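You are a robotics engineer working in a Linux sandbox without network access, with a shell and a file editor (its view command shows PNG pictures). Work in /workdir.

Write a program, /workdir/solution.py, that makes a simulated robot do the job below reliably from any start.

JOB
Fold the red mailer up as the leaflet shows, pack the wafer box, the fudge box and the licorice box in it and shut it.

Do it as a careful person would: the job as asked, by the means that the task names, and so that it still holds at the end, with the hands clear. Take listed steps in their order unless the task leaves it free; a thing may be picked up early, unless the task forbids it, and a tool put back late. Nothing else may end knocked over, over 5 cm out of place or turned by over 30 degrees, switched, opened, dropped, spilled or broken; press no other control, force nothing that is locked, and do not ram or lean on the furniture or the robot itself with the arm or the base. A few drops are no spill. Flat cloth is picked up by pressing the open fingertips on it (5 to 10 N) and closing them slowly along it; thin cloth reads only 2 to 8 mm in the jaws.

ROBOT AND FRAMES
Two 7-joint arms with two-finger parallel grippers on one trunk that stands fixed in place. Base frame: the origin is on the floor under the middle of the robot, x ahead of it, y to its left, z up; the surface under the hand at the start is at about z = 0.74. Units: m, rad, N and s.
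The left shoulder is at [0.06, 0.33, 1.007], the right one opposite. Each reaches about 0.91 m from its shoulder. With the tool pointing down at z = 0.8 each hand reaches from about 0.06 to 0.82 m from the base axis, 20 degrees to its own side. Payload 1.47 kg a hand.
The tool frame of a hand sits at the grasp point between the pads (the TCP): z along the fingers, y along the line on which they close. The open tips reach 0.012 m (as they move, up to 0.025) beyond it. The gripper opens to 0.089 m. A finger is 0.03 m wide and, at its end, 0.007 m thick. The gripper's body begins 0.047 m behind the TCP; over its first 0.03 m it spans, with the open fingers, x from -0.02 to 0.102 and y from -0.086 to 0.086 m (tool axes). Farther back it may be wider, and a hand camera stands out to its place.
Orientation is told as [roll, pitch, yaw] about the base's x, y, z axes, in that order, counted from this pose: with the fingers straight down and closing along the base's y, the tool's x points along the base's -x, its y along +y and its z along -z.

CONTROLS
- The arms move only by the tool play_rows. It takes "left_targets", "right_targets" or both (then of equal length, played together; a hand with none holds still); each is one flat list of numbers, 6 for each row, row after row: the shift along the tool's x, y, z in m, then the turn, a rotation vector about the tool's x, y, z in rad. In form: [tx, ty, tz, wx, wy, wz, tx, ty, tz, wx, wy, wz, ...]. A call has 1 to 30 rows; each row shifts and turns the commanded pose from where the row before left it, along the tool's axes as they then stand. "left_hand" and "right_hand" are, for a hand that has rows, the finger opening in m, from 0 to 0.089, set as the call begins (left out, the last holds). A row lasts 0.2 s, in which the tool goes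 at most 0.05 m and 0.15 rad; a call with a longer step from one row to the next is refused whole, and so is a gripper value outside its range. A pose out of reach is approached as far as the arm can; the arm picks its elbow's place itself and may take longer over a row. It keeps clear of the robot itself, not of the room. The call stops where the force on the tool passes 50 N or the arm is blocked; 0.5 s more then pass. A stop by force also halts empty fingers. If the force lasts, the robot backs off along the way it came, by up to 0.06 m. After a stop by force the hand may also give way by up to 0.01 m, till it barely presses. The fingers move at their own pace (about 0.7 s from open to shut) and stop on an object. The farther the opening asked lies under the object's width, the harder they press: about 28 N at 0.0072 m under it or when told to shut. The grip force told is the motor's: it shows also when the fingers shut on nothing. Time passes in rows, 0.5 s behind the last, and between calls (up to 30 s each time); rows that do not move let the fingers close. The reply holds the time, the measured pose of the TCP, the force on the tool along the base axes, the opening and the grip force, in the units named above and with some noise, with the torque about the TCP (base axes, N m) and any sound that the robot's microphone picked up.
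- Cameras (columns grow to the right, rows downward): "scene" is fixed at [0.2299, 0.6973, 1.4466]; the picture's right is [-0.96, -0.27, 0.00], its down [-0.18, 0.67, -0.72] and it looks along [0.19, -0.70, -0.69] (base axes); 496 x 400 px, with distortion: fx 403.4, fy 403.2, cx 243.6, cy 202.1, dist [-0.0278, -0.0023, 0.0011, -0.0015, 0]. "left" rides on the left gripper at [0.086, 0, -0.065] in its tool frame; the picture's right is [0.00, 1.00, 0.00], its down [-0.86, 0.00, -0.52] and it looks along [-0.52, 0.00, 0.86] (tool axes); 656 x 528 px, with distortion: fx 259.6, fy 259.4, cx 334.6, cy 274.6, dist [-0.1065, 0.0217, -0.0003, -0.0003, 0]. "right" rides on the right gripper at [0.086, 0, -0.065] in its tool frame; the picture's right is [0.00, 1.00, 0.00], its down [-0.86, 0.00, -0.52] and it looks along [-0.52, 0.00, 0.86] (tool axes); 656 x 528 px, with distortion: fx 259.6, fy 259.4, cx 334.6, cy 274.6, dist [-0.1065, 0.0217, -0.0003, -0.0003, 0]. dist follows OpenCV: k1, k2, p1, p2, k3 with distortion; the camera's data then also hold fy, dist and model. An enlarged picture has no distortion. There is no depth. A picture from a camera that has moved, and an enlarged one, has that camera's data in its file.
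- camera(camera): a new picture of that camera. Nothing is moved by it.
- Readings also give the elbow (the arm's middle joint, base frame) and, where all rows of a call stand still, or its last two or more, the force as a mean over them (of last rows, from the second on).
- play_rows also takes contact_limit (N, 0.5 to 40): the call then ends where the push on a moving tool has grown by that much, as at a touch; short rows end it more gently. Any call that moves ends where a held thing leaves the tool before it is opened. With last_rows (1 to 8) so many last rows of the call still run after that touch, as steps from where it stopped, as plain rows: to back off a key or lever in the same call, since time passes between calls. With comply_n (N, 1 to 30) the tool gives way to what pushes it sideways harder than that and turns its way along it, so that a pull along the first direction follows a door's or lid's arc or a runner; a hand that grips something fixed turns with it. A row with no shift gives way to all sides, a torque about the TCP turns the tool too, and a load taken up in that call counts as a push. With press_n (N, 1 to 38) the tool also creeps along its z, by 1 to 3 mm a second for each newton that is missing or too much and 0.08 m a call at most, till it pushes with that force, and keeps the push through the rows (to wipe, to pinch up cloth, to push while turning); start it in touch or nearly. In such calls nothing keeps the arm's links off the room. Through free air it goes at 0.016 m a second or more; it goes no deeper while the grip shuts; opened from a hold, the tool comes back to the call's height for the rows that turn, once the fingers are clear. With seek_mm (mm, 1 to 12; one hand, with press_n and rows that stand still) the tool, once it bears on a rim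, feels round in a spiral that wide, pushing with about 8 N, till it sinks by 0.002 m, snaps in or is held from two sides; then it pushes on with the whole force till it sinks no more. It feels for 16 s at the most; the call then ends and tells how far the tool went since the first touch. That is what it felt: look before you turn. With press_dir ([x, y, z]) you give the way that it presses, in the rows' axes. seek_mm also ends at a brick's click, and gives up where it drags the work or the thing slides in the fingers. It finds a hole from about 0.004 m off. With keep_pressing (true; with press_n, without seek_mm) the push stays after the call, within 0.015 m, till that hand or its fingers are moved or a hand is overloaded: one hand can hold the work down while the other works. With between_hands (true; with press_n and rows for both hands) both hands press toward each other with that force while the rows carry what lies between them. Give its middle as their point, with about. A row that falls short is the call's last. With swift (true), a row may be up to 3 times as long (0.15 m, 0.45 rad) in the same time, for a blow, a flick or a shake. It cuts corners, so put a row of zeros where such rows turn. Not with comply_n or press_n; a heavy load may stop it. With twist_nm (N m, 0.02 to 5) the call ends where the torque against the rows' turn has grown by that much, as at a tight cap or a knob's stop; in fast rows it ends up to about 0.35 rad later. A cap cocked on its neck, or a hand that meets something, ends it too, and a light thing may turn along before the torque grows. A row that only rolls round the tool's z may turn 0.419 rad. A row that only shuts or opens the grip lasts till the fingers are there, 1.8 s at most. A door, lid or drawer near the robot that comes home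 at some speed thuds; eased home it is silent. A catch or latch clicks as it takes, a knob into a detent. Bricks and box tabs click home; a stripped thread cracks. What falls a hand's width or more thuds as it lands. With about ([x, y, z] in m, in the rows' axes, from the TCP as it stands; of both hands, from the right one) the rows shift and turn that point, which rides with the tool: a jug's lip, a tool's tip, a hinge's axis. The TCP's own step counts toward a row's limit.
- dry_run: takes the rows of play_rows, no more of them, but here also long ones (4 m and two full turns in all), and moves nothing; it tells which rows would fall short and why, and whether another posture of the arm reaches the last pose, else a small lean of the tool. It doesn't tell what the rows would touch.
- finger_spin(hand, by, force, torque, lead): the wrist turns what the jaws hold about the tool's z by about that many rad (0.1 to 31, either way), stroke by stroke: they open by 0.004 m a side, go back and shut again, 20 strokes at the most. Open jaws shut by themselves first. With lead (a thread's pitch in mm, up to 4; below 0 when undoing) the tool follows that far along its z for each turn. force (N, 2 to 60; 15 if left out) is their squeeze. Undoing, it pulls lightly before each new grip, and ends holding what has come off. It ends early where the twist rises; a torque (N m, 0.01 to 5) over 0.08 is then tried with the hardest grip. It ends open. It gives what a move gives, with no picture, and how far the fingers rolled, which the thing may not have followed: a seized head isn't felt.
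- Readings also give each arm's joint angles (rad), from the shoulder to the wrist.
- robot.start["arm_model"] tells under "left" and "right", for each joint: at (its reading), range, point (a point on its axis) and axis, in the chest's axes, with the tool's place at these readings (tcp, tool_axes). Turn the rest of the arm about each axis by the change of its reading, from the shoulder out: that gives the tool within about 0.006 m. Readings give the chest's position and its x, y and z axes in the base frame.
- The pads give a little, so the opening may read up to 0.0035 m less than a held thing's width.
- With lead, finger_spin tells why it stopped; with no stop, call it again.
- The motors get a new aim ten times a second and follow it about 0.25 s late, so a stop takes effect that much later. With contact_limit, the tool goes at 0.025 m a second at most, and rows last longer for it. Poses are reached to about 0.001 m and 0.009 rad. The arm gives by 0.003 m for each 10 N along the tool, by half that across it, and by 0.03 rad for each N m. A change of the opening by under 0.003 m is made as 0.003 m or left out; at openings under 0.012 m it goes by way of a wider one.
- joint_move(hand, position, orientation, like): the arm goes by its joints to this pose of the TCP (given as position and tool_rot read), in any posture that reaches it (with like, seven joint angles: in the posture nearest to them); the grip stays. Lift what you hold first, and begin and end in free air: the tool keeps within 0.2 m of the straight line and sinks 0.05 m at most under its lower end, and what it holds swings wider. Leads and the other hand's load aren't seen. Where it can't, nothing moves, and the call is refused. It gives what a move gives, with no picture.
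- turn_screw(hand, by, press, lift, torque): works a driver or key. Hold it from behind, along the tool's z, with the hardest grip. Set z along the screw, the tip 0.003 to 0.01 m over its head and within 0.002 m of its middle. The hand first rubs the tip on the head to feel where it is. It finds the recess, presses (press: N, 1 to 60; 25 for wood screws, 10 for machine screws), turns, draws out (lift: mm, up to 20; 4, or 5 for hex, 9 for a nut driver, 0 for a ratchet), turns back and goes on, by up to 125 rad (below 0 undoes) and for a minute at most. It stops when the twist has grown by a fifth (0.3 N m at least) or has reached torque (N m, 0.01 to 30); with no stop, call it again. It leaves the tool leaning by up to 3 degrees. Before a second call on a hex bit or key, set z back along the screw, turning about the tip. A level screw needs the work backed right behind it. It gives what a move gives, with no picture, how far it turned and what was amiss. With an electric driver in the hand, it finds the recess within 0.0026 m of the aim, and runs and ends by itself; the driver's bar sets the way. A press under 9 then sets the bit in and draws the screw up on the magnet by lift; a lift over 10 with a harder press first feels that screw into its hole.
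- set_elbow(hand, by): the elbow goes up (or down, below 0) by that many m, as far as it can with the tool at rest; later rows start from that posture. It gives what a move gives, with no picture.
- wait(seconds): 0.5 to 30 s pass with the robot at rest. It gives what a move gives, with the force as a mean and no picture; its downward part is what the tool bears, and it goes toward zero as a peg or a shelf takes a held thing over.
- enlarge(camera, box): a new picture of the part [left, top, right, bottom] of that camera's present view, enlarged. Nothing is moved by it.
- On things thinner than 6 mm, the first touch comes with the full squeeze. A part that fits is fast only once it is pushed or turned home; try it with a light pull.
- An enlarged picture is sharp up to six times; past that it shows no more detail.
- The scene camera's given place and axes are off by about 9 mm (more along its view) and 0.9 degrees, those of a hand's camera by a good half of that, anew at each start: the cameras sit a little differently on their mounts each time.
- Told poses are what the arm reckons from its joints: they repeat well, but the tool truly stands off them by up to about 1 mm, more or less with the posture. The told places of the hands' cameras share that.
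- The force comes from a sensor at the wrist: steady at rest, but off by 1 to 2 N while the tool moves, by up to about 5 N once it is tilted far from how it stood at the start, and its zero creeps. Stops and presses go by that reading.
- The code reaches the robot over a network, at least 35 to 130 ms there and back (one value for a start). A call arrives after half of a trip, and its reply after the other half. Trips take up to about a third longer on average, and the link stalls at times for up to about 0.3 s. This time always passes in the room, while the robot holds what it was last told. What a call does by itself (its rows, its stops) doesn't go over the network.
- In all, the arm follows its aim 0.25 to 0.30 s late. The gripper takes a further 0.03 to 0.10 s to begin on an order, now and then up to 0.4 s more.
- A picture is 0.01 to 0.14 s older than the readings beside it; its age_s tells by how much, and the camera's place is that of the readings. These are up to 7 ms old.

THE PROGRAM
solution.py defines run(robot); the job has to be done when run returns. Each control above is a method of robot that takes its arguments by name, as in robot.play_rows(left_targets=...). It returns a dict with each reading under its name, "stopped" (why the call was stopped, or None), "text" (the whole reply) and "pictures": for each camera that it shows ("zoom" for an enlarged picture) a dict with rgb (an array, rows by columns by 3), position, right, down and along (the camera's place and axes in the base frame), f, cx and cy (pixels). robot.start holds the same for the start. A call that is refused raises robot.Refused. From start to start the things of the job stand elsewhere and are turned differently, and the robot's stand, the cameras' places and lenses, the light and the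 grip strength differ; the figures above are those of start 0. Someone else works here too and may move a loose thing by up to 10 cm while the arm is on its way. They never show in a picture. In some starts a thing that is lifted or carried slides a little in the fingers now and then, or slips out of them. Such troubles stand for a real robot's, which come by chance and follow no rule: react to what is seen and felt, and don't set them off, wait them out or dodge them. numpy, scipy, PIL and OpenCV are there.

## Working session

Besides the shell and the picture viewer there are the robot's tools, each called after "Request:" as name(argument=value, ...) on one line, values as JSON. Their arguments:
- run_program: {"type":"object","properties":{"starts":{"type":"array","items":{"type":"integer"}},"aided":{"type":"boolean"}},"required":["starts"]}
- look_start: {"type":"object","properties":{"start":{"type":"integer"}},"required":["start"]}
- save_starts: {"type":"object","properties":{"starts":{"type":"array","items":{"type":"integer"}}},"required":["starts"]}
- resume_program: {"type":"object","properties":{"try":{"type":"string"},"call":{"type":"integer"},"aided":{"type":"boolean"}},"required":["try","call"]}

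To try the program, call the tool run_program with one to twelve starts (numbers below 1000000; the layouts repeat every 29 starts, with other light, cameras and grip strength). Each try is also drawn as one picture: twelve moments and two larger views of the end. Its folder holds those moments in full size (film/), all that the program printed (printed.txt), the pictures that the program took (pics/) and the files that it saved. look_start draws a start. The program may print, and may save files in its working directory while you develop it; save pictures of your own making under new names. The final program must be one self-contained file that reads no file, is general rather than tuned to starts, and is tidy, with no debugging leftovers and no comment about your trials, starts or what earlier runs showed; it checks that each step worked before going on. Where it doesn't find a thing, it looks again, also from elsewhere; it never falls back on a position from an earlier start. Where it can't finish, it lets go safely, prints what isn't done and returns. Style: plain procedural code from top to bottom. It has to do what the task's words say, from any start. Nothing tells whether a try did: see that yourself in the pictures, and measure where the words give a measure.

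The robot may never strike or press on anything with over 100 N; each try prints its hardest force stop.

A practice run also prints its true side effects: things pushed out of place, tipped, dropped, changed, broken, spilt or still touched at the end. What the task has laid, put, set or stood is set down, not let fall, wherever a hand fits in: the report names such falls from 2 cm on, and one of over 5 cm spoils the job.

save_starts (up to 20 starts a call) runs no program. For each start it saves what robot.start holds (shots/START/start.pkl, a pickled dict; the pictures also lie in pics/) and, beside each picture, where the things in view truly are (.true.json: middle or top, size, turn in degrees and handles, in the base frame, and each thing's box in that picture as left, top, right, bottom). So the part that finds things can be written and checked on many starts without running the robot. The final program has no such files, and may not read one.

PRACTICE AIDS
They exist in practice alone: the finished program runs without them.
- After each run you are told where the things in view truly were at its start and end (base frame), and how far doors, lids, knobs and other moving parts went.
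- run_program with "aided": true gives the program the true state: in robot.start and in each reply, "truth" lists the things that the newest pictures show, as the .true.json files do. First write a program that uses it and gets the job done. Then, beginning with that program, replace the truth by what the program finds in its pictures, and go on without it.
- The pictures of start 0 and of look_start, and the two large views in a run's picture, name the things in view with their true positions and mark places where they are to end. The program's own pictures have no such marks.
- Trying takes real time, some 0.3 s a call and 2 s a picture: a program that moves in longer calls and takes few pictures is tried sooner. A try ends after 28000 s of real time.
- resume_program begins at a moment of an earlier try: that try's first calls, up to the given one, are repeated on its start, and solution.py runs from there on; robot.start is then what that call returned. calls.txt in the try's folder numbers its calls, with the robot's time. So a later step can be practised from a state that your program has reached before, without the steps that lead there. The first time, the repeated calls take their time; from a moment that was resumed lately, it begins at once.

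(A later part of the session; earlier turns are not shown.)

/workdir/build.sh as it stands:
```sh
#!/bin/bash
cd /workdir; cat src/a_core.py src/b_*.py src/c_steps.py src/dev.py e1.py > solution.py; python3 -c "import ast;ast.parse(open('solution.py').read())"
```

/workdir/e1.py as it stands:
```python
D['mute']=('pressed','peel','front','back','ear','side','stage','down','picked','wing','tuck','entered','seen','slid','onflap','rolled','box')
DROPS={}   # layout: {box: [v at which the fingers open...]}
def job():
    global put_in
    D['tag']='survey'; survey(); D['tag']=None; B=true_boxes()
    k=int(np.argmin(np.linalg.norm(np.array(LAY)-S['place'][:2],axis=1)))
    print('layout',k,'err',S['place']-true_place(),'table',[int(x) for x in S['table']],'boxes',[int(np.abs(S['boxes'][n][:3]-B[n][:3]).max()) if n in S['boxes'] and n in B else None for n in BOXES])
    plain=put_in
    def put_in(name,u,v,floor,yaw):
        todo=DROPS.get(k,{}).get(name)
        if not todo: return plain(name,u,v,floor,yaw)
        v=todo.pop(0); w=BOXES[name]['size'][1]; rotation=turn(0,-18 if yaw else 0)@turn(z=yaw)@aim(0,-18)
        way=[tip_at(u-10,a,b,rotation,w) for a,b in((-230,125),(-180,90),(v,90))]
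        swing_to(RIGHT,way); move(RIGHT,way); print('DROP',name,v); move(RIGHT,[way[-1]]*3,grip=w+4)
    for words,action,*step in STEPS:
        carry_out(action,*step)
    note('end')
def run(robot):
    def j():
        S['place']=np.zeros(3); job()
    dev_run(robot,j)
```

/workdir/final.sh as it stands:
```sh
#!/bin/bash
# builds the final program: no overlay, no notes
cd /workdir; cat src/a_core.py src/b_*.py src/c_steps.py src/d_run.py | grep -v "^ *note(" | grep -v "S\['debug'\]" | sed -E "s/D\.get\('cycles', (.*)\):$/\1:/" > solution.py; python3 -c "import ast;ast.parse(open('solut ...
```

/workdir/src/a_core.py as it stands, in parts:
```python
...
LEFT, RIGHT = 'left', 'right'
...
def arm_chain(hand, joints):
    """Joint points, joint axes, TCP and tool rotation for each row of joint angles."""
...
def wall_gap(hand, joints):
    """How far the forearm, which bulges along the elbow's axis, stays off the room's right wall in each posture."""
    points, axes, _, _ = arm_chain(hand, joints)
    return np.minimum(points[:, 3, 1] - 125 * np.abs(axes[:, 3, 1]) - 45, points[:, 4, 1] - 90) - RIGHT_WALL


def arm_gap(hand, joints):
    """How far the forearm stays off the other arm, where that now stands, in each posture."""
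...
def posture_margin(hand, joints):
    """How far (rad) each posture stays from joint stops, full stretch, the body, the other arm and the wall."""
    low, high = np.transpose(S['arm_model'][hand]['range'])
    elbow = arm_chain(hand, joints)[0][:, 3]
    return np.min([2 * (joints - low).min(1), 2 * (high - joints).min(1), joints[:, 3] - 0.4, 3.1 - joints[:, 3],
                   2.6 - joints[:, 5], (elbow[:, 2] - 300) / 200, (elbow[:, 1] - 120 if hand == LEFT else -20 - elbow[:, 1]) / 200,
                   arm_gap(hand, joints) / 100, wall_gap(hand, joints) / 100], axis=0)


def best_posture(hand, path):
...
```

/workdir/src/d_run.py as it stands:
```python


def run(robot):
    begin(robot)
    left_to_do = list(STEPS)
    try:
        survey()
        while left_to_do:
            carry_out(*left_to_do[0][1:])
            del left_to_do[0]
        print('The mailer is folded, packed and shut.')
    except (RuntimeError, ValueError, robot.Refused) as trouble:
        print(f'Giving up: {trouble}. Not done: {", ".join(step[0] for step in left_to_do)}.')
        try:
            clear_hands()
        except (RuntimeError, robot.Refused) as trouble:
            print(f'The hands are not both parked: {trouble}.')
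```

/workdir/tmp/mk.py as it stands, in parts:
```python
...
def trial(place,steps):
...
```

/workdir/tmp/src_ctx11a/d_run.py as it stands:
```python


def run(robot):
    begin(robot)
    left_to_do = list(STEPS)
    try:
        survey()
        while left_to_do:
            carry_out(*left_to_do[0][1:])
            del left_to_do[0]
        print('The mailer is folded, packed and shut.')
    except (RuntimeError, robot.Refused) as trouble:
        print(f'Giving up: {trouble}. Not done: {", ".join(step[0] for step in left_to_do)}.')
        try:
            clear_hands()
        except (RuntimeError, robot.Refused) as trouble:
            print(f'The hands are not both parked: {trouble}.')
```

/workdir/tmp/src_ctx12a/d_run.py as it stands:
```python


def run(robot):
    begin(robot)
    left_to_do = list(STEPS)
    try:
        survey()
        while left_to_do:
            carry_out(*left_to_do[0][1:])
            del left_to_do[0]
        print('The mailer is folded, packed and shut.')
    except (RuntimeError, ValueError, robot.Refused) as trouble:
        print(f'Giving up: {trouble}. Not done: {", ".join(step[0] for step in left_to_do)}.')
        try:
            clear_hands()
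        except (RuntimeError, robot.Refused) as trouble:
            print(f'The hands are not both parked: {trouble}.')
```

```bash
cd /workdir && cat tmp/mk2.py; cat off.py | head -30; cat src/b_vision.py; cat src/dev.py
```

```text
from mk import *
import sys
place=eval(sys.argv[1]); steps=eval(sys.argv[2]); key=sys.argv[3]
print(trial(place,steps)); last=None
for l in LOG:
    if l[0].startswith(key) and l[1]==RIGHT and (last is None or np.abs(l[7]-last).max()>0.2):
        P,A,tcp,R=arm_chain(RIGHT,l[7][None]); print('  tcp',tcp[0].round(0),'elb',P[0,3].round(0),'wr',P[0,4].round(0),'az %.2f gap %.0f'%(A[0,3,2],l[2]),l[7]); last=l[7]
# offline access to the program's vision
import sys,glob,json,pickle,numpy as np,cv2,time
from PIL import Image
np.set_printoptions(precision=1,suppress=True,linewidth=200)
src=''.join(open(f).read() for f in ['/workdir/src/a_core.py']+sorted(glob.glob('/workdir/src/b_*.py'))+['/workdir/src/c_steps.py','/workdir/src/dev.py'])
exec(src,globals())
def loadpic(f):
    c=json.load(open(f.replace('.png','.json'))); c['rgb']=np.array(Image.open(f).convert('RGB'))
    if c.get('dist') is None: c.pop('dist',None)
    n=f.split('_')[-1][:-4]; s=prepare('scene' if n=='zoom' else n,c); s['file']=f; return s
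def reset(): S['mount']={c:np.zeros(6) for c in('left','right','scene')}; S['fold']={n:0. for n in PANELS}
def overlay(shot,place,fold,matches=True):
    im=np.clip(shot['rgb'],0,255).astype(np.uint8).copy(); m=silhouette(shot,place,fold)
    cv2.drawContours(im,cv2.findContours(m,cv2.RETR_LIST,cv2.CHAIN_APPROX_NONE)[0],-1,(0,255,255),1)
    if matches:
        for p in outline_matches(shot,place,fold,3)[2]: cv2.circle(im,tuple(int(round(x)) for x in p),1,(0,0,255),-1)
    return im
def topview(shot,place,ur,vr,res,z=3):
    u=np.arange(*ur,res); v=np.arange(vr[1],vr[0],-res); P=np.stack([*np.meshgrid(u,v),np.full((len(v),len(u)),z)],-1)@turn(z=place[2]).T+[place[0],place[1],0]
    return cv2.remap(shot['rgb'],project(shot,P).astype(np.float32),None,cv2.INTER_CUBIC)
def sheet(ims,cols,out,sc=1):
    h=max(i.shape[0] for i in ims); w=max(i.shape[1] for i in ims); M=np.zeros((h*((len(ims)+cols-1)//cols),w*cols,3),np.uint8)
    for k,i in enumerate(ims): M[k//cols*h:k//cols*h+i.shape[0],k%cols*w:k%cols*w+i.shape[1]]=np.clip(i,0,255)
    Image.fromarray(cv2.resize(M,None,fx=sc,fy=sc,interpolation=cv2.INTER_AREA)).save(out)
reset()


# ---------------------------------------------------------------- pictures

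def prepare(camera, picture):
    """An undistorted picture with its camera, and which of its pixels are red card and which are wood."""
    lens = np.array([[picture['f'], 0, picture['cx']], [0, picture.get('fy', picture['f']), picture['cy']], [0, 0, 1]])
    rgb = cv2.undistort(np.ascontiguousarray(picture['rgb']), lens, np.array(picture.get('dist', np.zeros(5)), float))
    rgb = cv2.GaussianBlur(rgb.astype(np.float32), (0, 0), 0.8)
    red, green, blue = rgb.transpose(2, 0, 1)
    redness, yellowness = (red - green) / (red + green + 12), (green - blue) / (green + blue + 12)
    card = (redness > 0.29) & (yellowness < 0.22)
    wood = (redness > 0.03) & (redness < 0.25) & (yellowness > 0.1) & (red > 45)
    bare = cv2.morphologyEx(wood.astype(np.uint8), cv2.MORPH_OPEN, np.ones((5, 5)))
    return dict(camera=camera, lens=lens, rgb=rgb, card=card, wood=wood, contrast=red - 1.6 * green, vote=card - 1.5 * bare,
                position=np.array(picture['position']) * 1000 - TABLE,
                axes=np.array([picture['right'], picture['down'], picture['along']]))


def take(camera):
    return prepare(camera, S['robot'].camera(camera=camera)['pictures'][camera])


def project(shot, points, mount=None):
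    """Pixels of world points. `mount` is how the camera sits off its told place: shift and turn."""
    mount = S['mount'][shot['camera']] if mount is None else mount
    seen = ((points - shot['position']) @ shot['axes'].T - mount[:3]) @ turn(*mount[3:])
    return np.clip((seen / np.maximum(seen[..., 2:], 5)) @ shot['lens'][:2].T, -8000, 8000)


def pixel_values(image, pixels):
    flat = pixels.reshape(-1, 2)
    columns, rows = np.round(flat).astype(int).T
    inside = (columns >= 0) & (rows >= 0) & (columns < image.shape[1]) & (rows < image.shape[0])
    values = np.zeros((len(flat),) + image.shape[2:], image.dtype)
    values[inside] = image[rows[inside], columns[inside]]
    return values.reshape(pixels.shape[:-1] + image.shape[2:])


def on_panels(points, place, fold):
    """World positions of points that are given per panel, in the flat blank."""
    frames = panel_frames(fold)
    local = np.concatenate([part @ frames[name][0].T + frames[name][1] for name, part in points.items()])
    return local @ turn(z=place[2]).T + [place[0], place[1], 0]


def silhouette(shot, place, fold):
    mask = np.zeros(shot['card'].shape, np.uint8)
    corners = project(shot, on_panels(CORNERS, place, fold))
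    for panel in np.split(corners, np.cumsum([len(part) for part in CORNERS.values()])[:-1]):
        cv2.fillConvexPoly(mask, cv2.convexHull((16 * panel).astype(np.int32)), 1, shift=4)
    return mask


def outline_matches(shot, place, fold, radius):
    """Model points on the mailer's silhouette, with the picture's edge found across from each."""
    points = on_panels(RIM, place, fold).reshape(-1, 4, 3)
    pixels, sight = project(shot, points), shot['position'] - points[:, 0]
    facing = np.sum((points[:, 1] - points[:, 0]) * sight, 1) / np.linalg.norm(sight, axis=1) / 3
    along = pixels[:, 2] - (pixels[:, 0] + pixels[:, 1]) / 2
    normal = along[:, ::-1] * [1, -1] / np.maximum(np.linalg.norm(along, axis=1, keepdims=True), 1e-6)
    normal *= np.where(np.sum(normal * ((pixels[:, 0] + pixels[:, 1]) / 2 - pixels[:, 3]), 1) < 0, -1, 1)[:, None]
    face = (np.sum(normal * (pixels[:, 1] - pixels[:, 0]), 1) > 0).astype(int)
    point = pixels[np.arange(len(face)), face]
    mask = silhouette(shot, place, fold)
    free = pixel_values(mask, point + 1.5 * normal) + pixel_values(mask, point + 4 * normal) == 0
    index = np.flatnonzero(free & (np.abs(facing) > 0.2))
    if not len(index):
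        return index, np.zeros((0, 2)), np.zeros((0, 2))
    point, normal = point[index], normal[index]
    steps = np.arange(-radius - 2, radius + 2.5, 0.5)
    line = (point[:, None] + steps[:, None] * normal[:, None]).astype(np.float32)
    profile = cv2.remap(shot['contrast'], line, None, cv2.INTER_LINEAR)
    fall = (profile[:, :-4] - profile[:, 4:]) * pixel_values(shot['card'], line[:, 2:-2] - 2.5 * normal[:, None])
    fall = fall * pixel_values(shot['wood'], line[:, 2:-2] + 3 * normal[:, None])
    peak = np.argmax(fall[:, 2:-2] * (1 - 0.3 * np.abs(steps[4:-4]) / radius), 1) + 2
    near = peak[:, None] + np.arange(-2, 3)
    weight = np.maximum(np.take_along_axis(profile[:, :-4] - profile[:, 4:], near, 1), 1e-3) ** 2
    offset = np.sum(weight * steps[near + 2], 1) / weight.sum(1)
    good = fall[np.arange(len(peak)), peak] > 12
    return (4 * index + face[index])[good], normal[good], (point + offset[:, None] * normal)[good]


def refine(shots, place, fold, slack, cameras=()):
    """Fit the place, the creases in `slack` (name: leeway) and the named cameras' mounts to the outline.

    Gives the place, the folds and, for each picture, how many points of the outline fit it to a pixel.
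    """
    def unpack(x):
        mounts = dict(S['mount'], **dict(zip(cameras, x[3 + len(slack):].reshape(-1, 6))))
        return x[:3], dict(fold, **dict(zip(slack, x[3:]))), mounts

    def misses(x):
        place, fold, mounts = unpack(x)
        points = on_panels(RIM, place, fold)
        return [np.sum(normal * (project(shot, points[index], mounts[shot['camera']]) - edge), 1)
                for shot, (index, normal, edge) in zip(shots, matches)]
    prior = np.concatenate([place, [fold[name] for name in slack], np.zeros(6 * len(cameras))])
    leeway = np.concatenate([[2, 2, 0.8], list(slack.values()), np.tile([8, 8, 10, 0.7, 0.7, 0.7], len(cameras))])
    x = np.concatenate([prior[:3 + len(slack)]] + [S['mount'][camera] for camera in cameras])
    for radius in (14, 14, 14, 8, 8, 5, 3, 3):
        place, bent, S['mount'] = unpack(x)
        matches = [outline_matches(shot, place, bent, radius) for shot in shots]
        for _ in range(2):
            miss = np.concatenate(misses(x))
            jacobian = np.stack([(np.concatenate(misses(x + 0.05 * unit)) - miss) / 0.05 for unit in np.eye(len(x))], 1)
            weight, spread = 0.1 / (1 + (4 * miss / radius) ** 2), np.maximum(leeway, 1.5 * np.abs(x - prior))
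            information = jacobian.T @ (weight[:, None] * jacobian) + np.diag(spread ** -2.0)
            x = x - np.linalg.solve(information, jacobian.T @ (weight * miss) + (x - prior) / spread ** 2)
    place, bent, S['mount'] = unpack(x)
    return place, bent, [np.sum(np.abs(miss) < 1) for miss in misses(x)]


def agreement(shots, place, fold):
    """How well a shape explains the pictures: the red that it covers counts for it and the wood against it."""
    return sum(np.sum(silhouette(shot, place, fold) * shot['vote']) / max(shot['card'].sum(), 3000) for shot in shots)


def search(shots, fold, xs, ys, yaws):
    """The place on this grid at which the most of the mailer falls on red and the least on wood."""
    spots = np.array([[x, y, 0] for x in xs for y in ys])
    scores = [sum(pixel_values(shot['vote'], project(shot, spots[:, None] + on_panels(FACE, (0, 0, yaw), fold))).sum(1)
                  for shot in shots) for yaw in yaws]
    k, spot = np.unravel_index(np.argmax(scores), np.shape(scores))
    return np.array([*spots[spot, :2], yaws[k]])


def fit_mailer(shots, place, creases):
    """Place and folds that fit the pictures, from this place on; the named creases may have changed a lot.

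    With its back wall half up, the mailer may have rocked over onto its lid.
    """
    rocked = [dict(S['fold'], floor=tilt) for tilt in (0, S['fold']['back'] * (10 < S['fold']['back'] < 65))]
    fold = max(rocked, key=lambda fold: agreement(shots, place, fold))
    slack = {name: 5 for name, outline in panel_outlines(fold).items() if outline[:, 2].max() > 4}
    if creases:
        place = refine(shots, place, fold, slack)[0]
    for name in creases:
        fold[name] = max([fold[name], *range(0, 124, 4)],
                         key=lambda a: agreement(shots, place, dict(fold, **{name: a})) - 2e-4 * abs(a - S['fold'][name]))
    return refine(shots, place, fold, dict(slack, **dict.fromkeys(creases, 12)))


def locate(shots, creases):
    """Take the mailer's place and folds from these pictures. False if they do not show it well."""
    fits = [fit_mailer(shots, S['place'], creases)]
    x, y, yaw = S['place']
    around = np.arange(-143, 144, 13)
    guess = search(shots, S['fold'], x + around, y + around, yaw + np.arange(-40, 41, 5))
    if np.linalg.norm((guess - fits[0][0]) / (10, 10, 4)) > 1:
        fits.append(fit_mailer(shots, guess, creases))
    scores = [agreement(shots, place, fold) + sum(fitting) / 3000 for place, fold, fitting in fits]
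    place, fold, fitting = fits[int(scores[-1] > scores[0] + 0.03)]
    votes = np.concatenate([shot['vote'][silhouette(shot, place, fold) > 0] for shot in shots])
    S['debug'] = len(fits), np.round(scores, 2).tolist(), int(sum(fitting)), round(float(np.sum(votes < 0) / (np.sum(votes > 0) + 1)), 2)
    if sum(fitting) < 25 or np.sum(votes < 0) > 0.35 * np.sum(votes > 0):
        return False
    S['place'], S['fold'] = place, fold
    return True


# ================= DEV OVERLAY =================
import pickle, json, types, traceback
np.set_printoptions(precision=1, suppress=True, linewidth=200)
ARM={"left": {"at": [0.49777, -0.05655, 0.04625, 1.9724, 0.00297, 1.22592, -2.5981], "range": [[-3.05433, 3.05433], [-2.02458, 2.05949], [-3.05433, 3.05433], [-0.05236, 3.15905], [-3.05433, 3.05433], [-1.65806, 3.10669], [-3.05433, 3.05433]], "point": [[0.06, 0.33, 0.0], [0.06, 0.33, 0.0], [0.0454, 0.3379, 0.2925], [0.0903, 0.3108, 0.2955], [0.3886, 0.1305, 0.2526], [0.3886, 0.1305, 0.2526], [0.4536, 0.0912, 0.1556]], "axis": [[0.0, 0.0, -1.0], [0.4775, 0.8786, 0.0], [0.0497, -0.027, -0.9984], [0.5175, 0.8557, 0.0026], [-0.8057, 0.4863, 0.3382], [0.5167, 0.8562, -0.0001], [0.0002, 0.0, 1.0]], "tcp": [0.4536, 0.0912, 0.0058], "tool_axes": [[-1.0, -0.0005, 0.0002], [-0.0005, 1.0, 0.0], [-0.0002, 0.0, -1.0]]}, "right": {"at": [-1.12277, -0.62116, 0.96325, 2.1478, 0.50475, 1.40639, 2.78991], "range": [[-3.05433, 3.05433], [-2.02458, 2.05949], [-3.05433, 3.05433], [-0.05236, 3.15905], [-3.05433, 3.05433], [-1.65806, 3.10669], [-3.05433, 3.05433]], "point": [[0.06, -0.33, 0.0], [0.06, -0.33, 0.0], [-0.0139, -0.1763, 0.2383], [0.0355, -0.1796, 0.2557], [0.3762, -0.2642, 0.266], [0.3762, -0.2642, 0.266], [0.4474, -0.2904, 0.1689]], "axis": [[0.0, 0.0, 1.0], [0.9013, 0.4332, 0.0], [-0.2521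, 0.5245, 0.8132], [0.2253, 0.8491, -0.4778], [0.9262, -0.3388, -0.1652], [0.3434, 0.9392, -0.001], [-0.0018, -0.0004, -1.0]], "tcp": [0.4471, -0.2904, 0.0191], "tool_axes": [[-1.0, -0.0012, 0.0018], [-0.0012, 1.0, -0.0004], [-0.0018, -0.0004, -1.0]]}}
EDGE=[.19,.395,.335,.25,.24,.395,.395,.285,.39,.195,.38,.39,.285,.23,.39,.385,.30,.21,.295,.205,.245,.23,.285,.21,.295,.26,.375,.39,.40]
LAY=[[318, 139], [559, 110], [526, 63], [413, 24], [410, 77], [539, 146], [560, 141], [467, 112], [559, 191], [354, 171], [554, 108], [503, 151], [510, 27], [440, 136], [582, 86], [502, 178], [475, 156], [306, 197], [448, 173], [353, 152], [392, 153], [356, 216], [447, 102], [366, 168], [433, 155], [461, 172], [557, 37], [524, 153], [605, 130]]
D={'log':[],'T':{},'pics':0,'seen':set()}
TN={'front wall':'front','back wall':'back','lid':'lid','tuck flap':'tuck'}
for _h in SIDE: TN.update({_h+' front ear':_h+' front ear',_h+' back ear':_h+' back ear',_h+' lid wing':_h+' wing',_h+' outer wall':_h+' outer',_h+' wall top':_h+' top',_h+' inner wall':_h+' inner'})
short=lambda k:''.join(w[0] for w in k.split()) if ' ' in k else k
def wrap_robot(robot):
    def make(n):
        def f(**k):
            try: r=getattr(robot,n)(**k)
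            except robot.Refused as e:
                if str(e)[:60] not in D['seen']: print('  [%d] refused'%len(D['log']),str(e)[:200])
                D['seen'].add(str(e)[:60]); raise
            T={t['name'].replace('red mailer ',''):t for t in r.get('truth',[])}; D['T'].update(T); D['now']=T
            D['log'].append((n,k,{a:b for a,b in r.items() if a not in('pictures',)},{c:{a:b for a,b in p.items() if a!='rgb'} for c,p in r.get('pictures',{}).items()},D.get('tag')))
            if n=='set_elbow': print(' E%d'%len(D['log']),end='')
            for nm,t in T.items():
                if nm.endswith(' box') or nm in('red mailer','treat board'):
                    c=np.array([*np.array(t['centre'])*1000,t['yaw']]); o=D.setdefault('pos',{}).get(nm)
                    if o is not None and np.abs(c-o)[:3].max()>15 and not(nm=='red mailer' and ('press_n' in k or max(c[2],o[2])>746)) and not (nm.endswith(' box') and (S['taken from'] is not None or len(D['log'])>450)): print('  [%d] JUMP %s %s->%s'%(len(D['log']),nm,o,c))
                    D['pos'][nm]=c
            for l in r['text'].split('\n'):
                if n in('camera','enlarge') or l.startswith(('stops so far','t: ','left_','right_','chest ','left joints allow','right joints allow','hardest press')) or 'left the tool' in l or n=='set_elbow' and 'out of reach' in l or 'as much as was asked' in l: continue
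                print('  [%d] %s'%(len(D['log']),l[:170]))
            return r
        return f
    st=dict(robot.start)
    if 'left_position' not in st: st=robot.wait(seconds=0.5)
    st.setdefault('arm_model',ARM)
    D['T'].update({t['name'].replace('red mailer ',''):t for t in st.get('truth',[])})
    return types.SimpleNamespace(start=st,Refused=robot.Refused,**{n:make(n) for n in('play_rows','joint_move','wait','camera','enlarge','set_elbow','dry_run')})
def true_place(T=None):
    T=T or D['T']; m=T['red mailer']; c=np.array(m['centre'])*1000; a=wrap(m['yaw']+90); num=den=0
    for k,(u,v) in {'front wall':(-51.5,0),'back wall':(51.5,0),'left outer wall':(0,93.4),'right outer wall':(0,-93.4)}.items():
        if k in T:
            d=turn(z=-a)@(np.array(T[k]['pivot'])*1000-c)
            if np.hypot(d[0]-u,d[1]-v)<3: num+=u*d[1]-v*d[0]; den+=u*u+v*v
    return np.array([c[0],c[1],a+np.degrees(num/(den+12000))])
def true_fold(T=None): return {TN[k]:t['now'] for k,t in (T or D['T']).items() if k in TN and 'now' in t}
def true_boxes(): return {n:np.array([*(np.array(D['T'][n+' box']['centre'])*1000-TABLE),D['T'][n+' box']['yaw']]) for n in BOXES if n+' box' in D['T']}
def true_look(hand,*a,**k):
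    import sys
    D['tag']=sys._getframe(1).f_code.co_name+':'+sys._getframe(2).f_code.co_name
    for c in D.get('cams',lambda h:[h])(hand): S['robot'].camera(camera=c)
    if 'red mailer' not in D['now']: S['robot'].camera(camera='scene')
    D['tag']=None
    S['held at']={h:measured(h)[0] for h in SIDE}
    old=S['place']; S['place']=true_place(); S['fold'].update(true_fold()); S['boxes']=true_boxes()
    if np.hypot(*(S['place']-old)[:2])>6 or abs(S['place'][2]-old[2])>2.5: print('  moved',S['place']-old,'->',S['place'])
def note(tag,hand=None):
    if tag.split()[0] in D.get('mute',()): return
    if tag.startswith('box '):
        t=D['T'].get(tag.split()[1]+' box'); print(' ',len(D['log']),tag[4:],'true',to_mailer((np.array(t['centre'])*1000-TABLE,DOWN))[0],t['yaw']%180); return
    F=true_fold(); last=D.setdefault('lastfold',{}); ch=' '.join('%s=%.0f'%(short(k),v) for k,v in F.items() if abs(v-last.get(k,0))>2.5); last.update({k:v for k,v in F.items() if abs(v-last.get(k,0))>2.5})
    d=true_place()-S['place']
    print('%d %s:'%(len(D['log']),tag),*(('F',force(hand).round(0),'w%.0f'%opening(hand)) if hand else ()),ch,d if np.abs(d).max()>2.5 else '')
def dev_run(robot,job):
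    try:
        begin(wrap_robot(robot))
        if 0:
            S['place']=true_place(); k=int(np.argmin(np.linalg.norm(np.array(LAY)-S['place'][:2],axis=1))); S['table']=(EDGE[k]*1000,EDGE[k]*1000+450); S['boxes']=true_boxes(); S['fold'].update(true_fold())
        job()
    except Exception as e:
        print('FAILED',repr(e),[f.name+':%d'%f.lineno for f in traceback.extract_tb(e.__traceback__)][1:])
    pickle.dump(D['log'],open('log.pkl','wb'))

def _watch(f,getc):
    def g(*a):
        import sys
        creases=getc(a); D['tag']=sys._getframe(1).f_code.co_name+':'+sys._getframe(2).f_code.co_name; tag=D['tag']
        try: return f(*a)
        finally:
            D['tag']=None
            if 'red mailer' in D['T']:
                e=S['place']-true_place(); F=true_fold(); c=' '.join('%s=%.0f/%.0f'%(short(k),S['fold'][k],F.get(k,-99)) for k in creases)
                bad=(np.abs(e).max()>3.5 or abs(e[2])>1.5) and S['fold']['floor']<5 or S['debug'][2]<45 or S['debug'][3]>0.2
                if bad: print('  [%d] look %s err %s %s'%(len(D['log']),tag,e,S['debug']))
                if c: print(' ',len(D['log']),c,end='')
    return g
look=_watch(look,lambda a:a[1:]); look_round=_watch(look_round,lambda a:list(a[0]))
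```

```bash
cd /workdir/tmp && cat > mk3.py <<'E'
from mk import *
import sys
for place in ((471,244,-15),(464,249,-11),(530,230,0),(480,215,-5)):
    print(place,trial(place,[9,10,11])); last=None
    L=[l for l in LOG if l[0].startswith('pack l') and l[1]==RIGHT]
    for l in L:
        if last is None or np.abs(l[7]-last).max()>0.15 or l[5]>4:
            P,A,tcp,R=arm_chain(RIGHT,l[7][None]); print('  tcp',tcp[0].round(0),'elb',P[0,3].round(0),'wr',P[0,4].round(0),'miss %.0f'%l[5],l[7]); last=l[7]
E
python mk3.py 2>&1 | head -120
```

```text
    pack l the licorice box did not go into the mailer
    pack f the fudge box did not go into the mailer
    pack w the wafer box did not go into the mailer
(471, 244, -15) ['pack l/r: miss38']
  tcp [400.  25. 147.] elb [ 110. -266.  554.] wr [299. -26. 380.] miss 0 [ 0.9   0.1  -0.    2.21 -0.43  0.75 -1.67]
  tcp [413.  73. 112.] elb [ 141. -221.  532.] wr [317.  20. 346.] miss 0 [ 0.93  0.3   0.01  2.05 -0.45  0.73 -1.61]
  tcp [428. 131. 112.] elb [ 161. -184.  506.] wr [332.  78. 346.] miss 0 [ 0.96  0.46  0.03  1.8  -0.43  0.82 -1.61]
  tcp [443. 189. 112.] elb [ 178. -146.  470.] wr [346. 136. 346.] miss 0 [ 0.99  0.65  0.04  1.51 -0.41  0.94 -1.62]
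  tcp [451. 218. 112.] elb [ 185. -127.  445.] wr [353. 165. 346.] miss 0 [ 1.01  0.75  0.04  1.33 -0.39  1.01 -1.64]
  tcp [459. 246. 112.] elb [ 192. -106.  413.] wr [359. 195. 345.] miss 0 [ 1.03  0.88  0.04  1.11 -0.38  1.1  -1.66]
  tcp [467. 275. 112.] elb [198. -84. 363.] wr [365. 224. 344.] miss 0 [ 1.05  1.06  0.04  0.78 -0.36  1.24 -1.7 ]
  tcp [476. 273. 165.] elb [200. -80. 349.] wr [369. 224. 395.] miss 0 [ 1.05  1.11  0.04  0.55 -0.34  1.41 -1.77]
  tcp [475. 270. 194.] elb [200. -77. 337.] wr [365. 221. 422.] miss 3 [ 1.06  1.16  0.01  0.39 -0.32  1.51 -1.81]
  tcp [473. 267. 221.] elb [197. -81. 355.] wr [361. 216. 448.] miss 9 [ 1.08  1.1  -0.04  0.43 -0.27  1.52 -1.82]
  tcp [467. 259. 246.] elb [191. -89. 383.] wr [356. 208. 473.] miss 18 [ 1.09  0.99 -0.09  0.54 -0.23  1.51 -1.83]
  tcp [464. 253. 269.] elb [188. -92. 393.] wr [351. 202. 496.] miss 28 [ 1.1   0.96 -0.11  0.54 -0.2   1.54 -1.85]
  tcp [460. 248. 291.] elb [185. -95. 402.] wr [346. 195. 516.] miss 38 [ 1.11  0.92 -0.14  0.54 -0.18  1.56 -1.87]
    pack l the licorice box did not go into the mailer
    pack f the fudge box did not go into the mailer
    pack w the wafer box did not go into the mailer
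(464, 249, -11) ['pack l/r: miss33']
  tcp [408.  26. 147.] elb [ 113. -266.  553.] wr [306. -31. 378.] miss 0 [ 0.88  0.1  -0.    2.21 -0.43  0.72 -1.76]
  tcp [418.  75. 112.] elb [ 143. -221.  532.] wr [320.  17. 344.] miss 0 [ 0.92  0.3   0.01  2.06 -0.45  0.7  -1.68]
  tcp [429. 133. 112.] elb [ 161. -185.  507.] wr [332.  75. 345.] miss 0 [ 0.95  0.46  0.03  1.82 -0.43  0.79 -1.67]
  tcp [440. 192. 112.] elb [ 176. -148.  472.] wr [343. 134. 345.] miss 0 [ 0.99  0.63  0.04  1.53 -0.41  0.91 -1.68]
  tcp [446. 221. 112.] elb [ 183. -129.  449.] wr [348. 163. 344.] miss 0 [ 1.01  0.74  0.05  1.36 -0.4   0.98 -1.69]
  tcp [452. 251. 112.] elb [ 189. -109.  419.] wr [353. 193. 344.] miss 0 [ 1.03  0.86  0.05  1.15 -0.39  1.06 -1.71]
  tcp [457. 280. 112.] elb [194. -87. 375.] wr [356. 223. 343.] miss 0 [ 1.06  1.02  0.05  0.86 -0.37  1.19 -1.74]
  tcp [467. 278. 165.] elb [196. -85. 370.] wr [362. 223. 395.] miss 0 [ 1.05  1.04  0.05  0.68 -0.35  1.34 -1.8 ]
  tcp [467. 278. 194.] elb [196. -79. 353.] wr [359. 224. 423.] miss 0 [ 1.07  1.1   0.04  0.49 -0.34  1.46 -1.84]
  tcp [465. 274. 222.] elb [194. -80. 358.] wr [355. 219. 449.] miss 6 [ 1.08  1.08  0.01  0.45 -0.31  1.51 -1.87]
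  tcp [460. 267. 248.] elb [190. -87. 381.] wr [350. 211. 474.] miss 15 [ 1.09  1.   -0.03  0.52 -0.27  1.51 -1.88]
  tcp [457. 261. 272.] elb [186. -90. 391.] wr [344. 205. 497.] miss 24 [ 1.1   0.97 -0.06  0.52 -0.24  1.54 -1.9 ]
  tcp [453. 256. 294.] elb [183. -94. 400.] wr [339. 198. 518.] miss 33 [ 1.11  0.93 -0.09  0.52 -0.22  1.56 -1.91]
    pack l the licorice box did not go into the mailer
    pack f the fudge box did not go into the mailer
    pack w the wafer box did not go into the mailer
(530, 230, 0) ['pack l/r: miss33']
  tcp [518.  -0. 147.] elb [ 157. -252.  538.] wr [398. -61. 368.] miss 0 [ 0.67  0.25 -0.    2.04 -0.34  0.62 -2.22]
  tcp [518.  50. 112.] elb [ 182. -219.  515.] wr [404. -15. 335.] miss 0 [ 0.74  0.41  0.    1.92 -0.38  0.61 -2.11]
  tcp [518. 110. 112.] elb [ 195. -189.  492.] wr [408.  42. 336.] miss 0 [ 0.8   0.54  0.02  1.72 -0.37  0.7  -2.06]
  tcp [518. 169. 112.] elb [ 205. -156.  461.] wr [410. 101. 337.] miss 0 [ 0.87  0.69  0.03  1.47 -0.36  0.82 -2.02]
  tcp [518. 199. 112.] elb [ 210. -139.  440.] wr [410. 131. 337.] miss 0 [ 0.9   0.78  0.04  1.31 -0.36  0.89 -2.02]
  tcp [518. 229. 112.] elb [ 214. -121.  413.] wr [410. 161. 337.] miss 0 [ 0.93  0.88  0.04  1.13 -0.35  0.97 -2.02]
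  tcp [518. 259. 112.] elb [ 217. -101.  374.] wr [410. 191. 337.] miss 0 [ 0.96  1.03  0.04  0.87 -0.33  1.09 -2.03]
  tcp [528. 259. 165.] elb [220. -98. 363.] wr [416. 193. 388.] miss 0 [ 0.96  1.07  0.05  0.65 -0.31  1.26 -2.09]
  tcp [527. 259. 194.] elb [221. -91. 343.] wr [413. 194. 416.] miss 1 [ 0.97  1.14  0.04  0.45 -0.3   1.39 -2.13]
  tcp [525. 254. 222.] elb [218. -95. 359.] wr [408. 188. 443.] miss 6 [ 0.98  1.08  0.01  0.47 -0.27  1.4  -2.14]
  tcp [520. 249. 248.] elb [215. -98. 371.] wr [403. 183. 468.] miss 16 [ 0.99  1.04 -0.03  0.47 -0.23  1.44 -2.16]
  tcp [516. 244. 273.] elb [ 212. -101.  382.] wr [397. 177. 492.] miss 24 [ 1.    1.   -0.06  0.47 -0.2   1.47 -2.18]
  tcp [512. 239. 296.] elb [ 209. -104.  391.] wr [391. 170. 514.] miss 33 [ 1.01  0.96 -0.1   0.47 -0.17  1.49 -2.19]
    pack l the licorice box did not go into the mailer
    pack f the fudge box did not go into the mailer
    pack w the wafer box did not go into the mailer
(480, 215, -5) ['pack l/r: miss6']
  tcp [448. -13. 147.] elb [ 121. -283.  555.] wr [338. -74. 373.] miss 0 [ 0.45  0.09  0.3   2.25 -0.44  0.64 -1.97]
  tcp [452.  37. 112.] elb [ 163. -252.  535.] wr [353. -29. 342.] miss 0 [ 0.52  0.28  0.3   2.12 -0.57  0.64 -1.81]
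  tcp [457.  96. 112.] elb [ 187. -222.  514.] wr [362.  29. 343.] miss 0 [ 0.61  0.42  0.31  1.9  -0.59  0.74 -1.75]
  tcp [462. 156. 112.] elb [ 205. -188.  485.] wr [369.  88. 344.] miss 0 [ 0.69  0.58  0.31  1.66 -0.6   0.85 -1.72]
  tcp [468. 215. 112.] elb [ 216. -149.  445.] wr [374. 148. 343.] miss 0 [ 0.79  0.76  0.31  1.36 -0.6   0.98 -1.73]
  tcp [470. 245. 112.] elb [ 218. -127.  417.] wr [375. 178. 343.] miss 0 [ 0.85  0.87  0.3   1.16 -0.6   1.06 -1.75]
  tcp [480. 244. 194.] elb [ 212. -130.  427.] wr [379. 179. 423.] miss 0 [ 0.85  0.84  0.32  1.   -0.55  1.25 -1.84]
  tcp [480. 244. 252.] elb [ 207. -122.  422.] wr [374. 181. 479.] miss 0 [ 0.89  0.86  0.32  0.8  -0.54  1.41 -1.9 ]
  tcp [480. 244. 281.] elb [ 204. -109.  406.] wr [371. 183. 507.] miss 0 [ 0.93  0.92  0.31  0.6  -0.54  1.53 -1.95]
  tcp [478. 241. 308.] elb [200. -97. 389.] wr [364. 179. 531.] miss 6 [ 0.98  0.98  0.25  0.4  -0.5   1.63 -2.01]
```

```bash
cd /workdir && ./build.sh && cp -r src tmp/src_ctx13a
```

```text
(no output)
```

Request:
run_program(starts=[162,79,116], aided=true)

```text
start 162: the program ran to its end; ended at 1268 s after 759 calls; force stops 0; side effects: none; picture: runs/100_start162/film.png
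truly, at the start (base frame, m): red mailer middle [0.306, 0.197, 0.741], turned -93.0 degrees; wafer box middle [0.51, -0.07, 0.758], turned -42.0 degrees; red mailer inside top [0.31, 0.197, 0.743], turned -93.0 degrees; fudge box middle [0.459, -0.138, 0.759], turned -37.0 degrees; licorice box middle [0.408, -0.207, 0.758], turned -32.0 degrees; red mailer back wall middle [0.389, 0.193, 0.741], turned to -0.0 degrees (shut 90.0, open 0.0); red mailer lid middle [0.47, 0.188, 0.741], turned to -0.0 degrees (shut 90.0, open 0.0); red mailer left back ear middle [0.393, 0.305, 0.741], turned to 0.0 degrees (shut 90.0, open 0.0); red mailer left lid wing middle [0.476, 0.293, 0.741], turned to 0.0 degrees (shut 90.0, open 0.0); red mailer left outer wall middle [0.313, 0.322, 0.741], turned to -0.0 degrees (shut 90.0, open 0.0); red mailer right back ear middle [0.382, 0.08, 0.741], turned to 0.0 degrees (shut 90.0, open 0.0); red mailer tuck flap middle [0.548, 0.184, 0.741], turned to -0.0 degrees (shut 90.0, open 0.0); red mailer right lid wing middle [0.465, 0.083, 0.741], turned to 0.0 degrees (shut 90.0, open 0.0); red mailer left wall top middle [0.314, 0.357, 0.741], turned to -0.0 degrees (shut 90.0, open 0.0); treat board middle [0.459, -0.138, 0.744], turned -37.0 degrees; red mailer right outer wall middle [0.3, 0.072, 0.741], turned to -0.0 degrees (shut 90.0, open 0.0)
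truly, at the end (base frame, m): red mailer left wall top middle [0.482, 0.339, 0.804], turned to 92.5 degrees (shut 90.0, open 0.0); red mailer left lid wing middle [0.481, 0.328, 0.779], turned to 97.1 degrees (shut 90.0, open 0.0); red mailer left outer wall middle [0.483, 0.343, 0.773], turned to 89.6 degrees (shut 90.0, open 0.0); red mailer left inner wall middle [0.481, 0.336, 0.774], turned to 86.8 degrees (shut 90.0, open 0.0); treat board middle [0.459, -0.138, 0.744], turned -37.0 degrees; red mailer lid middle [0.463, 0.251, 0.802], turned to 91.4 degrees (shut 90.0, open 0.0); red mailer front wall middle [0.412, 0.262, 0.773], turned to 89.3 degrees (shut 90.0, open 0.0); red mailer tuck flap middle [0.415, 0.262, 0.772], turned to 88.2 degrees (shut 90.0, open 0.0); red mailer back wall middle [0.513, 0.24, 0.773], turned to 91.1 degrees (shut 90.0, open 0.0); red mailer right wall top middle [0.444, 0.163, 0.805], turned to 88.2 degrees (shut 90.0, open 0.0); red mailer right inner wall middle [0.445, 0.167, 0.774], turned to 91.1 degrees (shut 90.0, open 0.0); red mailer right outer wall middle [0.443, 0.16, 0.773], turned to 89.6 degrees (shut 90.0, open 0.0)
truly, parts that move: red mailer back wall turns from 90 (shut) to 0 (open) degrees: -0 at the start, -0 to 145.5 on the way, 91.1 at the end; red mailer lid turns from 90 (shut) to 0 (open) degrees: -0 at the start, -1.2 to 91.5 on the way, 91.4 at the end; red mailer left back ear turns from 90 (shut) to 0 (open) degrees: 0 at the start, -21.5 to 165.8 on the way, 89.4 at the end; red mailer left lid wing turns from 90 (shut) to 0 (open) degrees: 0 at the start, -2.3 to 170.5 on the way, 97.1 at the end; red mailer left outer wall turns from 90 (shut) to 0 (open) degrees: -0 at the start, -0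 to 90.5 on the way, 89.6 at the end; red mailer right back ear turns from 90 (shut) to 0 (open) degrees: 0 at the start, -21.5 to 167.1 on the way, 89.5 at the end; red mailer tuck flap turns from 90 (shut) to 0 (open) degrees: -0 at the start, -0 to 111.3 on the way, 88.2 at the end; red mailer right lid wing turns from 90 (shut) to 0 (open) degrees: 0 at the start, -1.5 to 163.1 on the way, 93.7 at the end
layout 17 err [-0.   0.4  0.1] table [195, 702] boxes [2, 1, 1]
  89 front=10/10  109 front=90/88  136 back=0/0  145 back=4/4  167 back=34/34  205 back=88/86  344 li=6/6  364 lo=48/48  387 ri=2/2  396 ri=3/3  405 ri=5/5 E414  427 ro=46/91  [456] heard: click
  472 ro=90/90  [497] heard: click
  514 lo=89/90  [526] refused it found no way there; nothing moved
  652 rw=96/94  687 tuck=45/46  720 lw=92/97  758 lid=88/91 tuck=89/88758 end: back=91 lid=91 lbe=89 lw=97 lo=90 rbe=90 tuck=88 rw=94 lt=92 ro=90 front=89 rfe=89 rt=88 lfe=89 ri=91 li=87

start 79: the program ran to its end; ended at 1341 s after 801 calls; force stops 0; side effects: none; picture: runs/100_start79/film.png
truly, at the start (base frame, m): red mailer middle [0.356, 0.216, 0.741], turned -83.0 degrees; wafer box middle [0.407, -0.263, 0.758], turned 130.0 degrees; red mailer inside top [0.36, 0.217, 0.743], turned -83.0 degrees; fudge box middle [0.467, -0.202, 0.759], turned 135.0 degrees; licorice box middle [0.527, -0.142, 0.758], turned 140.0 degrees; red mailer right back ear middle [0.45, 0.114, 0.741], turned to 0.0 degrees (shut 90.0, open 0.0); red mailer back wall middle [0.438, 0.226, 0.741], turned to -0.0 degrees (shut 90.0, open 0.0); red mailer right outer wall middle [0.37, 0.092, 0.741], turned to -0.0 degrees (shut 90.0, open 0.0); red mailer right lid wing middle [0.531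, 0.13, 0.741], turned to 0.0 degrees (shut 90.0, open 0.0); red mailer right wall top middle [0.374, 0.057, 0.741], turned to -0.0 degrees (shut 90.0, open 0.0); red mailer lid middle [0.519, 0.235, 0.741], turned to -0.0 degrees (shut 90.0, open 0.0); red mailer right inner wall middle [0.378, 0.024, 0.741], turned to -0.0 degrees (shut 90.0, open 0.0); red mailer right front ear middle [0.288, 0.095, 0.741], turned to -0.0 degrees (shut 90.0, open 0.0); red mailer front wall middle [0.274, 0.207, 0.741], turned to 0.0 degrees (shut 90.0, open 0.0); treat board middle [0.467, -0.202, 0.744], turned 135.0 degrees; red mailer tuck flap middle [0.596, 0.244, 0.741], turned to -0.0 degrees (shut 90.0, open 0.0)
truly, at the end (base frame, m): red mailer left wall top middle [0.482, 0.283, 0.804], turned to 92.2 degrees (shut 90.0, open 0.0); treat board middle [0.467, -0.202, 0.744], turned 135.0 degrees; red mailer left outer wall middle [0.483, 0.286, 0.773], turned to 89.6 degrees (shut 90.0, open 0.0); red mailer left lid wing middle [0.482, 0.273, 0.779], turned to 94.8 degrees (shut 90.0, open 0.0); red mailer left inner wall middle [0.482, 0.279, 0.774], turned to 87.1 degrees (shut 90.0, open 0.0); red mailer right wall top middle [0.457, 0.104, 0.805], turned to 90.1 degrees (shut 90.0, open 0.0); red mailer lid middle [0.47, 0.194, 0.802], turned to 91.4 degrees (shut 90.0, open 0.0); red mailer front wall middle [0.418, 0.201, 0.773], turned to 89.3 degrees (shut 90.0, open 0.0); red mailer right outer wall middle [0.456, 0.101, 0.773], turned to 89.6 degrees (shut 90.0, open 0.0); red mailer right inner wall middle [0.457, 0.108, 0.774], turned to 89.3 degrees (shut 90.0, open 0.0); red mailer back wall middle [0.52, 0.186, 0.773], turned to 91.0 degrees (shut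 90.0, open 0.0)
truly, parts that move: red mailer right back ear turns from 90 (shut) to 0 (open) degrees: 0 at the start, -17.8 to 172 on the way, 89.9 at the end; red mailer back wall turns from 90 (shut) to 0 (open) degrees: -0 at the start, -0 to 144.1 on the way, 91 at the end; red mailer right outer wall turns from 90 (shut) to 0 (open) degrees: -0 at the start, -0 to 91.6 on the way, 89.6 at the end; red mailer right lid wing turns from 90 (shut) to 0 (open) degrees: 0 at the start, -3.5 to 166.2 on the way, 95.5 at the end; red mailer right wall top turns from 90 (shut) to 0 (open) degrees: -0 at the start, -0.3 to 91.7 on the way, 90.1 at the end; red mailer lid turns from 90 (shut) to 0 (open) degrees: -0 at the start, -1.3 to 91.5 on the way, 91.4 at the end; red mailer right inner wall turns from 90 (shut) to 0 (open) degrees: -0 at the start, -0.4 to 134.4 on the way, 89.3 at the end; red mailer right front ear turns from 90 (shut) to 0 (open) degrees: -0 at the start, -31.9 to 164.6 on the way, 89.6 at the end
 E1 E2layout 21 err [-0.1 -0.   0. ] table [246, 723] boxes [3, 0, 3]
  80 front=9/9  100 front=90/88  127 back=0/0  136 back=3/4  158 back=35/34  188 back=87/85 E242  337 li=3/5  346 li=11/11  366 lo=47/48  389 ri=4/4  398 ri=7/6  418 ro=48/92  [444] heard: click
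  459 ro=90/90  [484] heard: click
  501 lo=90/90Trying again: the box slipped out of the fingers.
  [538] refused it found no way there; nothing moved
 E682  697 rw=97/96  728 tuck=49/50  761 lw=94/95  799 lid=86/91 tuck=86/88799 end: rbe=90 back=91 ro=90 rw=96 rt=90 lid=91 ri=89 rfe=90 front=89 tuck=88 lbe=89 lo=90 lfe=89 lt=92 lw=95 li=87

start 116: the program ran to its end; ended at 1284 s after 766 calls; force stops 0; side effects: none; picture: runs/100_start116/film.png
truly, at the start (base frame, m): red mailer middle [0.318, 0.139, 0.741], turned -92.0 degrees; wafer box middle [0.402, -0.331, 0.758], turned 144.0 degrees; red mailer inside top [0.322, 0.139, 0.743], turned -92.0 degrees; fudge box middle [0.445, -0.258, 0.759], turned 149.0 degrees; licorice box middle [0.489, -0.185, 0.758], turned 154.0 degrees; red mailer lid middle [0.482, 0.132, 0.741], turned to -0.0 degrees (shut 90.0, open 0.0); red mailer tuck flap middle [0.56, 0.129, 0.741], turned to -0.0 degrees (shut 90.0, open 0.0); red mailer back wall middle [0.401, 0.135, 0.741], turned to -0.0 degrees (shut 90.0, open 0.0); red mailer right lid wing middle [0.478, 0.027, 0.741], turned to 0.0 degrees (shut 90.0, open 0.0); treat board middle [0.445, -0.258, 0.744], turned 149.0 degrees; red mailer left lid wing middle [0.486, 0.237, 0.741], turned to 0.0 degrees (shut 90.0, open 0.0); red mailer right back ear middle [0.395, 0.023, 0.741], turned to 0.0 degrees (shut 90.0, open 0.0); red mailer left back ear middle [0.404, 0.248, 0.741], turned to 0.0 degrees (shut 90.0, open 0.0); red mailer right outer wall middle [0.313, 0.014, 0.741], turned to -0.0 degrees (shut 90.0, open 0.0); red mailer right wall top middle [0.311, -0.021, 0.741], turned to -0.0 degrees (shut 90.0, open 0.0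); red mailer left outer wall middle [0.323, 0.264, 0.741], turned to -0.0 degrees (shut 90.0, open 0.0)
truly, at the end (base frame, m): red mailer left wall top middle [0.498, 0.274, 0.804], turned to 92.3 degrees (shut 90.0, open 0.0); red mailer left outer wall middle [0.498, 0.277, 0.773], turned to 89.6 degrees (shut 90.0, open 0.0); treat board middle [0.445, -0.258, 0.744], turned 149.0 degrees; red mailer left lid wing middle [0.499, 0.263, 0.779], turned to 95.8 degrees (shut 90.0, open 0.0); red mailer left inner wall middle [0.498, 0.27, 0.774], turned to 87.0 degrees (shut 90.0, open 0.0); red mailer right wall top middle [0.49, 0.094, 0.805], turned to 89.0 degrees (shut 90.0, open 0.0); red mailer lid middle [0.494, 0.184, 0.802], turned to 91.4 degrees (shut 90.0, open 0.0); red mailer right outer wall middle [0.489, 0.091, 0.773], turned to 89.6 degrees (shut 90.0, open 0.0); red mailer right inner wall middle [0.49, 0.098, 0.774], turned to 90.4 degrees (shut 90.0, open 0.0); red mailer front wall middle [0.442, 0.186, 0.773], turned to 89.3 degrees (shut 90.0, open 0.0); red mailer tuck flap middle [0.445, 0.186, 0.772], turned to 88.2 degrees (shut 90.0, open 0.0); red mailer back wall middle [0.545, 0.182, 0.773], turned to 91.1 degrees (shut 90.0, open 0.0)
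truly, parts that move: red mailer lid turns from 90 (shut) to 0 (open) degrees: -0 at the start, -1.7 to 91.5 on the way, 91.4 at the end; red mailer tuck flap turns from 90 (shut) to 0 (open) degrees: -0 at the start, -0 to 112.5 on the way, 88.2 at the end; red mailer back wall turns from 90 (shut) to 0 (open) degrees: -0 at the start, -0 to 145.5 on the way, 91.1 at the end; red mailer right lid wing turns from 90 (shut) to 0 (open) degrees: 0 at the start, -1.8 to 162.1 on the way, 93 at the end; red mailer left lid wing turns from 90 (shut) to 0 (open) degrees: 0 at the start, -1.5 to 168.1 on the way, 95.8 at the end; red mailer right back ear turns from 90 (shut) to 0 (open) degrees: 0 at the start, -21.6 to 170.2 on the way, 89.9 at the end; red mailer left back ear turns from 90 (shut) to 0 (open) degrees: 0 at the start, -21.6 to 166.8 on the way, 89.4 at the end; red mailer right outer wall turns from 90 (shut) to 0 (open) degrees: -0 at the start, -0 to 90.6 on the way, 89.6 at the end
layout 0 err [-0.3  0.2 -0.2] table [195, 702] boxes [2, 1, 4]
  70 front=9/9  90 front=91/88  117 back=-0/0  126 back=-0/0  135 back=3/4  157 back=34/34  187 back=87/86  345 li=5/5  365 lo=48/48  388 ri=2/4  397 ri=7/10  417 ro=46/91  [446] heard: click
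  460 ro=90/90  [490] heard: click
  505 lo=91/90  [556] refused it found no way there; nothing moved
  663 rw=98/93  694 tuck=49/49  727 lw=104/96  765 lid=92/91 tuck=89/88765 end: lid=91 tuck=88 back=91 rw=93 lw=96 rbe=90 lbe=89 ro=90 rt=89 lo=90 ri=90 front=89 rfe=90 lfe=89 lt=92 li=87
```

```bash
cd /workdir && ./final.sh && awk 'length>125 {print FILENAME": "FNR": "length}' solution.py; python3 -m pyflakes solution.py 2>/dev/null | head
```

```text
1305 solution.py
solution.py: 167: 131
```

```bash
cd /workdir && python3 - <<'E'
p='src/a_core.py'; s=open(p).read()
old='''    elbow = arm_chain(hand, joints)[0][:, 3]
    return np.min([2 * (joints - low).min(1), 2 * (high - joints).min(1), joints[:, 3] - 0.4, 3.1 - joints[:, 3],
                   2.6 - joints[:, 5], (elbow[:, 2] - 300) / 200, (elbow[:, 1] - 120 if hand == LEFT else -20 - elbow[:, 1]) / 200,
                   arm_gap(hand, joints) / 100, wall_gap(hand, joints) / 100], axis=0)
'''
new='''    elbow = arm_chain(hand, joints)[0][:, 3]
    off_body = elbow[:, 1] - 120 if hand == LEFT else -20 - elbow[:, 1]
    return np.min([2 * (joints - low).min(1), 2 * (high - joints).min(1), joints[:, 3] - 0.4, 3.1 - joints[:, 3],
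                   2.6 - joints[:, 5], (elbow[:, 2] - 300) / 200, off_body / 200,
                   arm_gap(hand, joints) / 100, wall_gap(hand, joints) / 100], axis=0)
'''
assert old in s; open(p,'w').write(s.replace(old,new))
E
./final.sh && cp solution.py tmp/final_v2.py
```

```text
1306 solution.py
```

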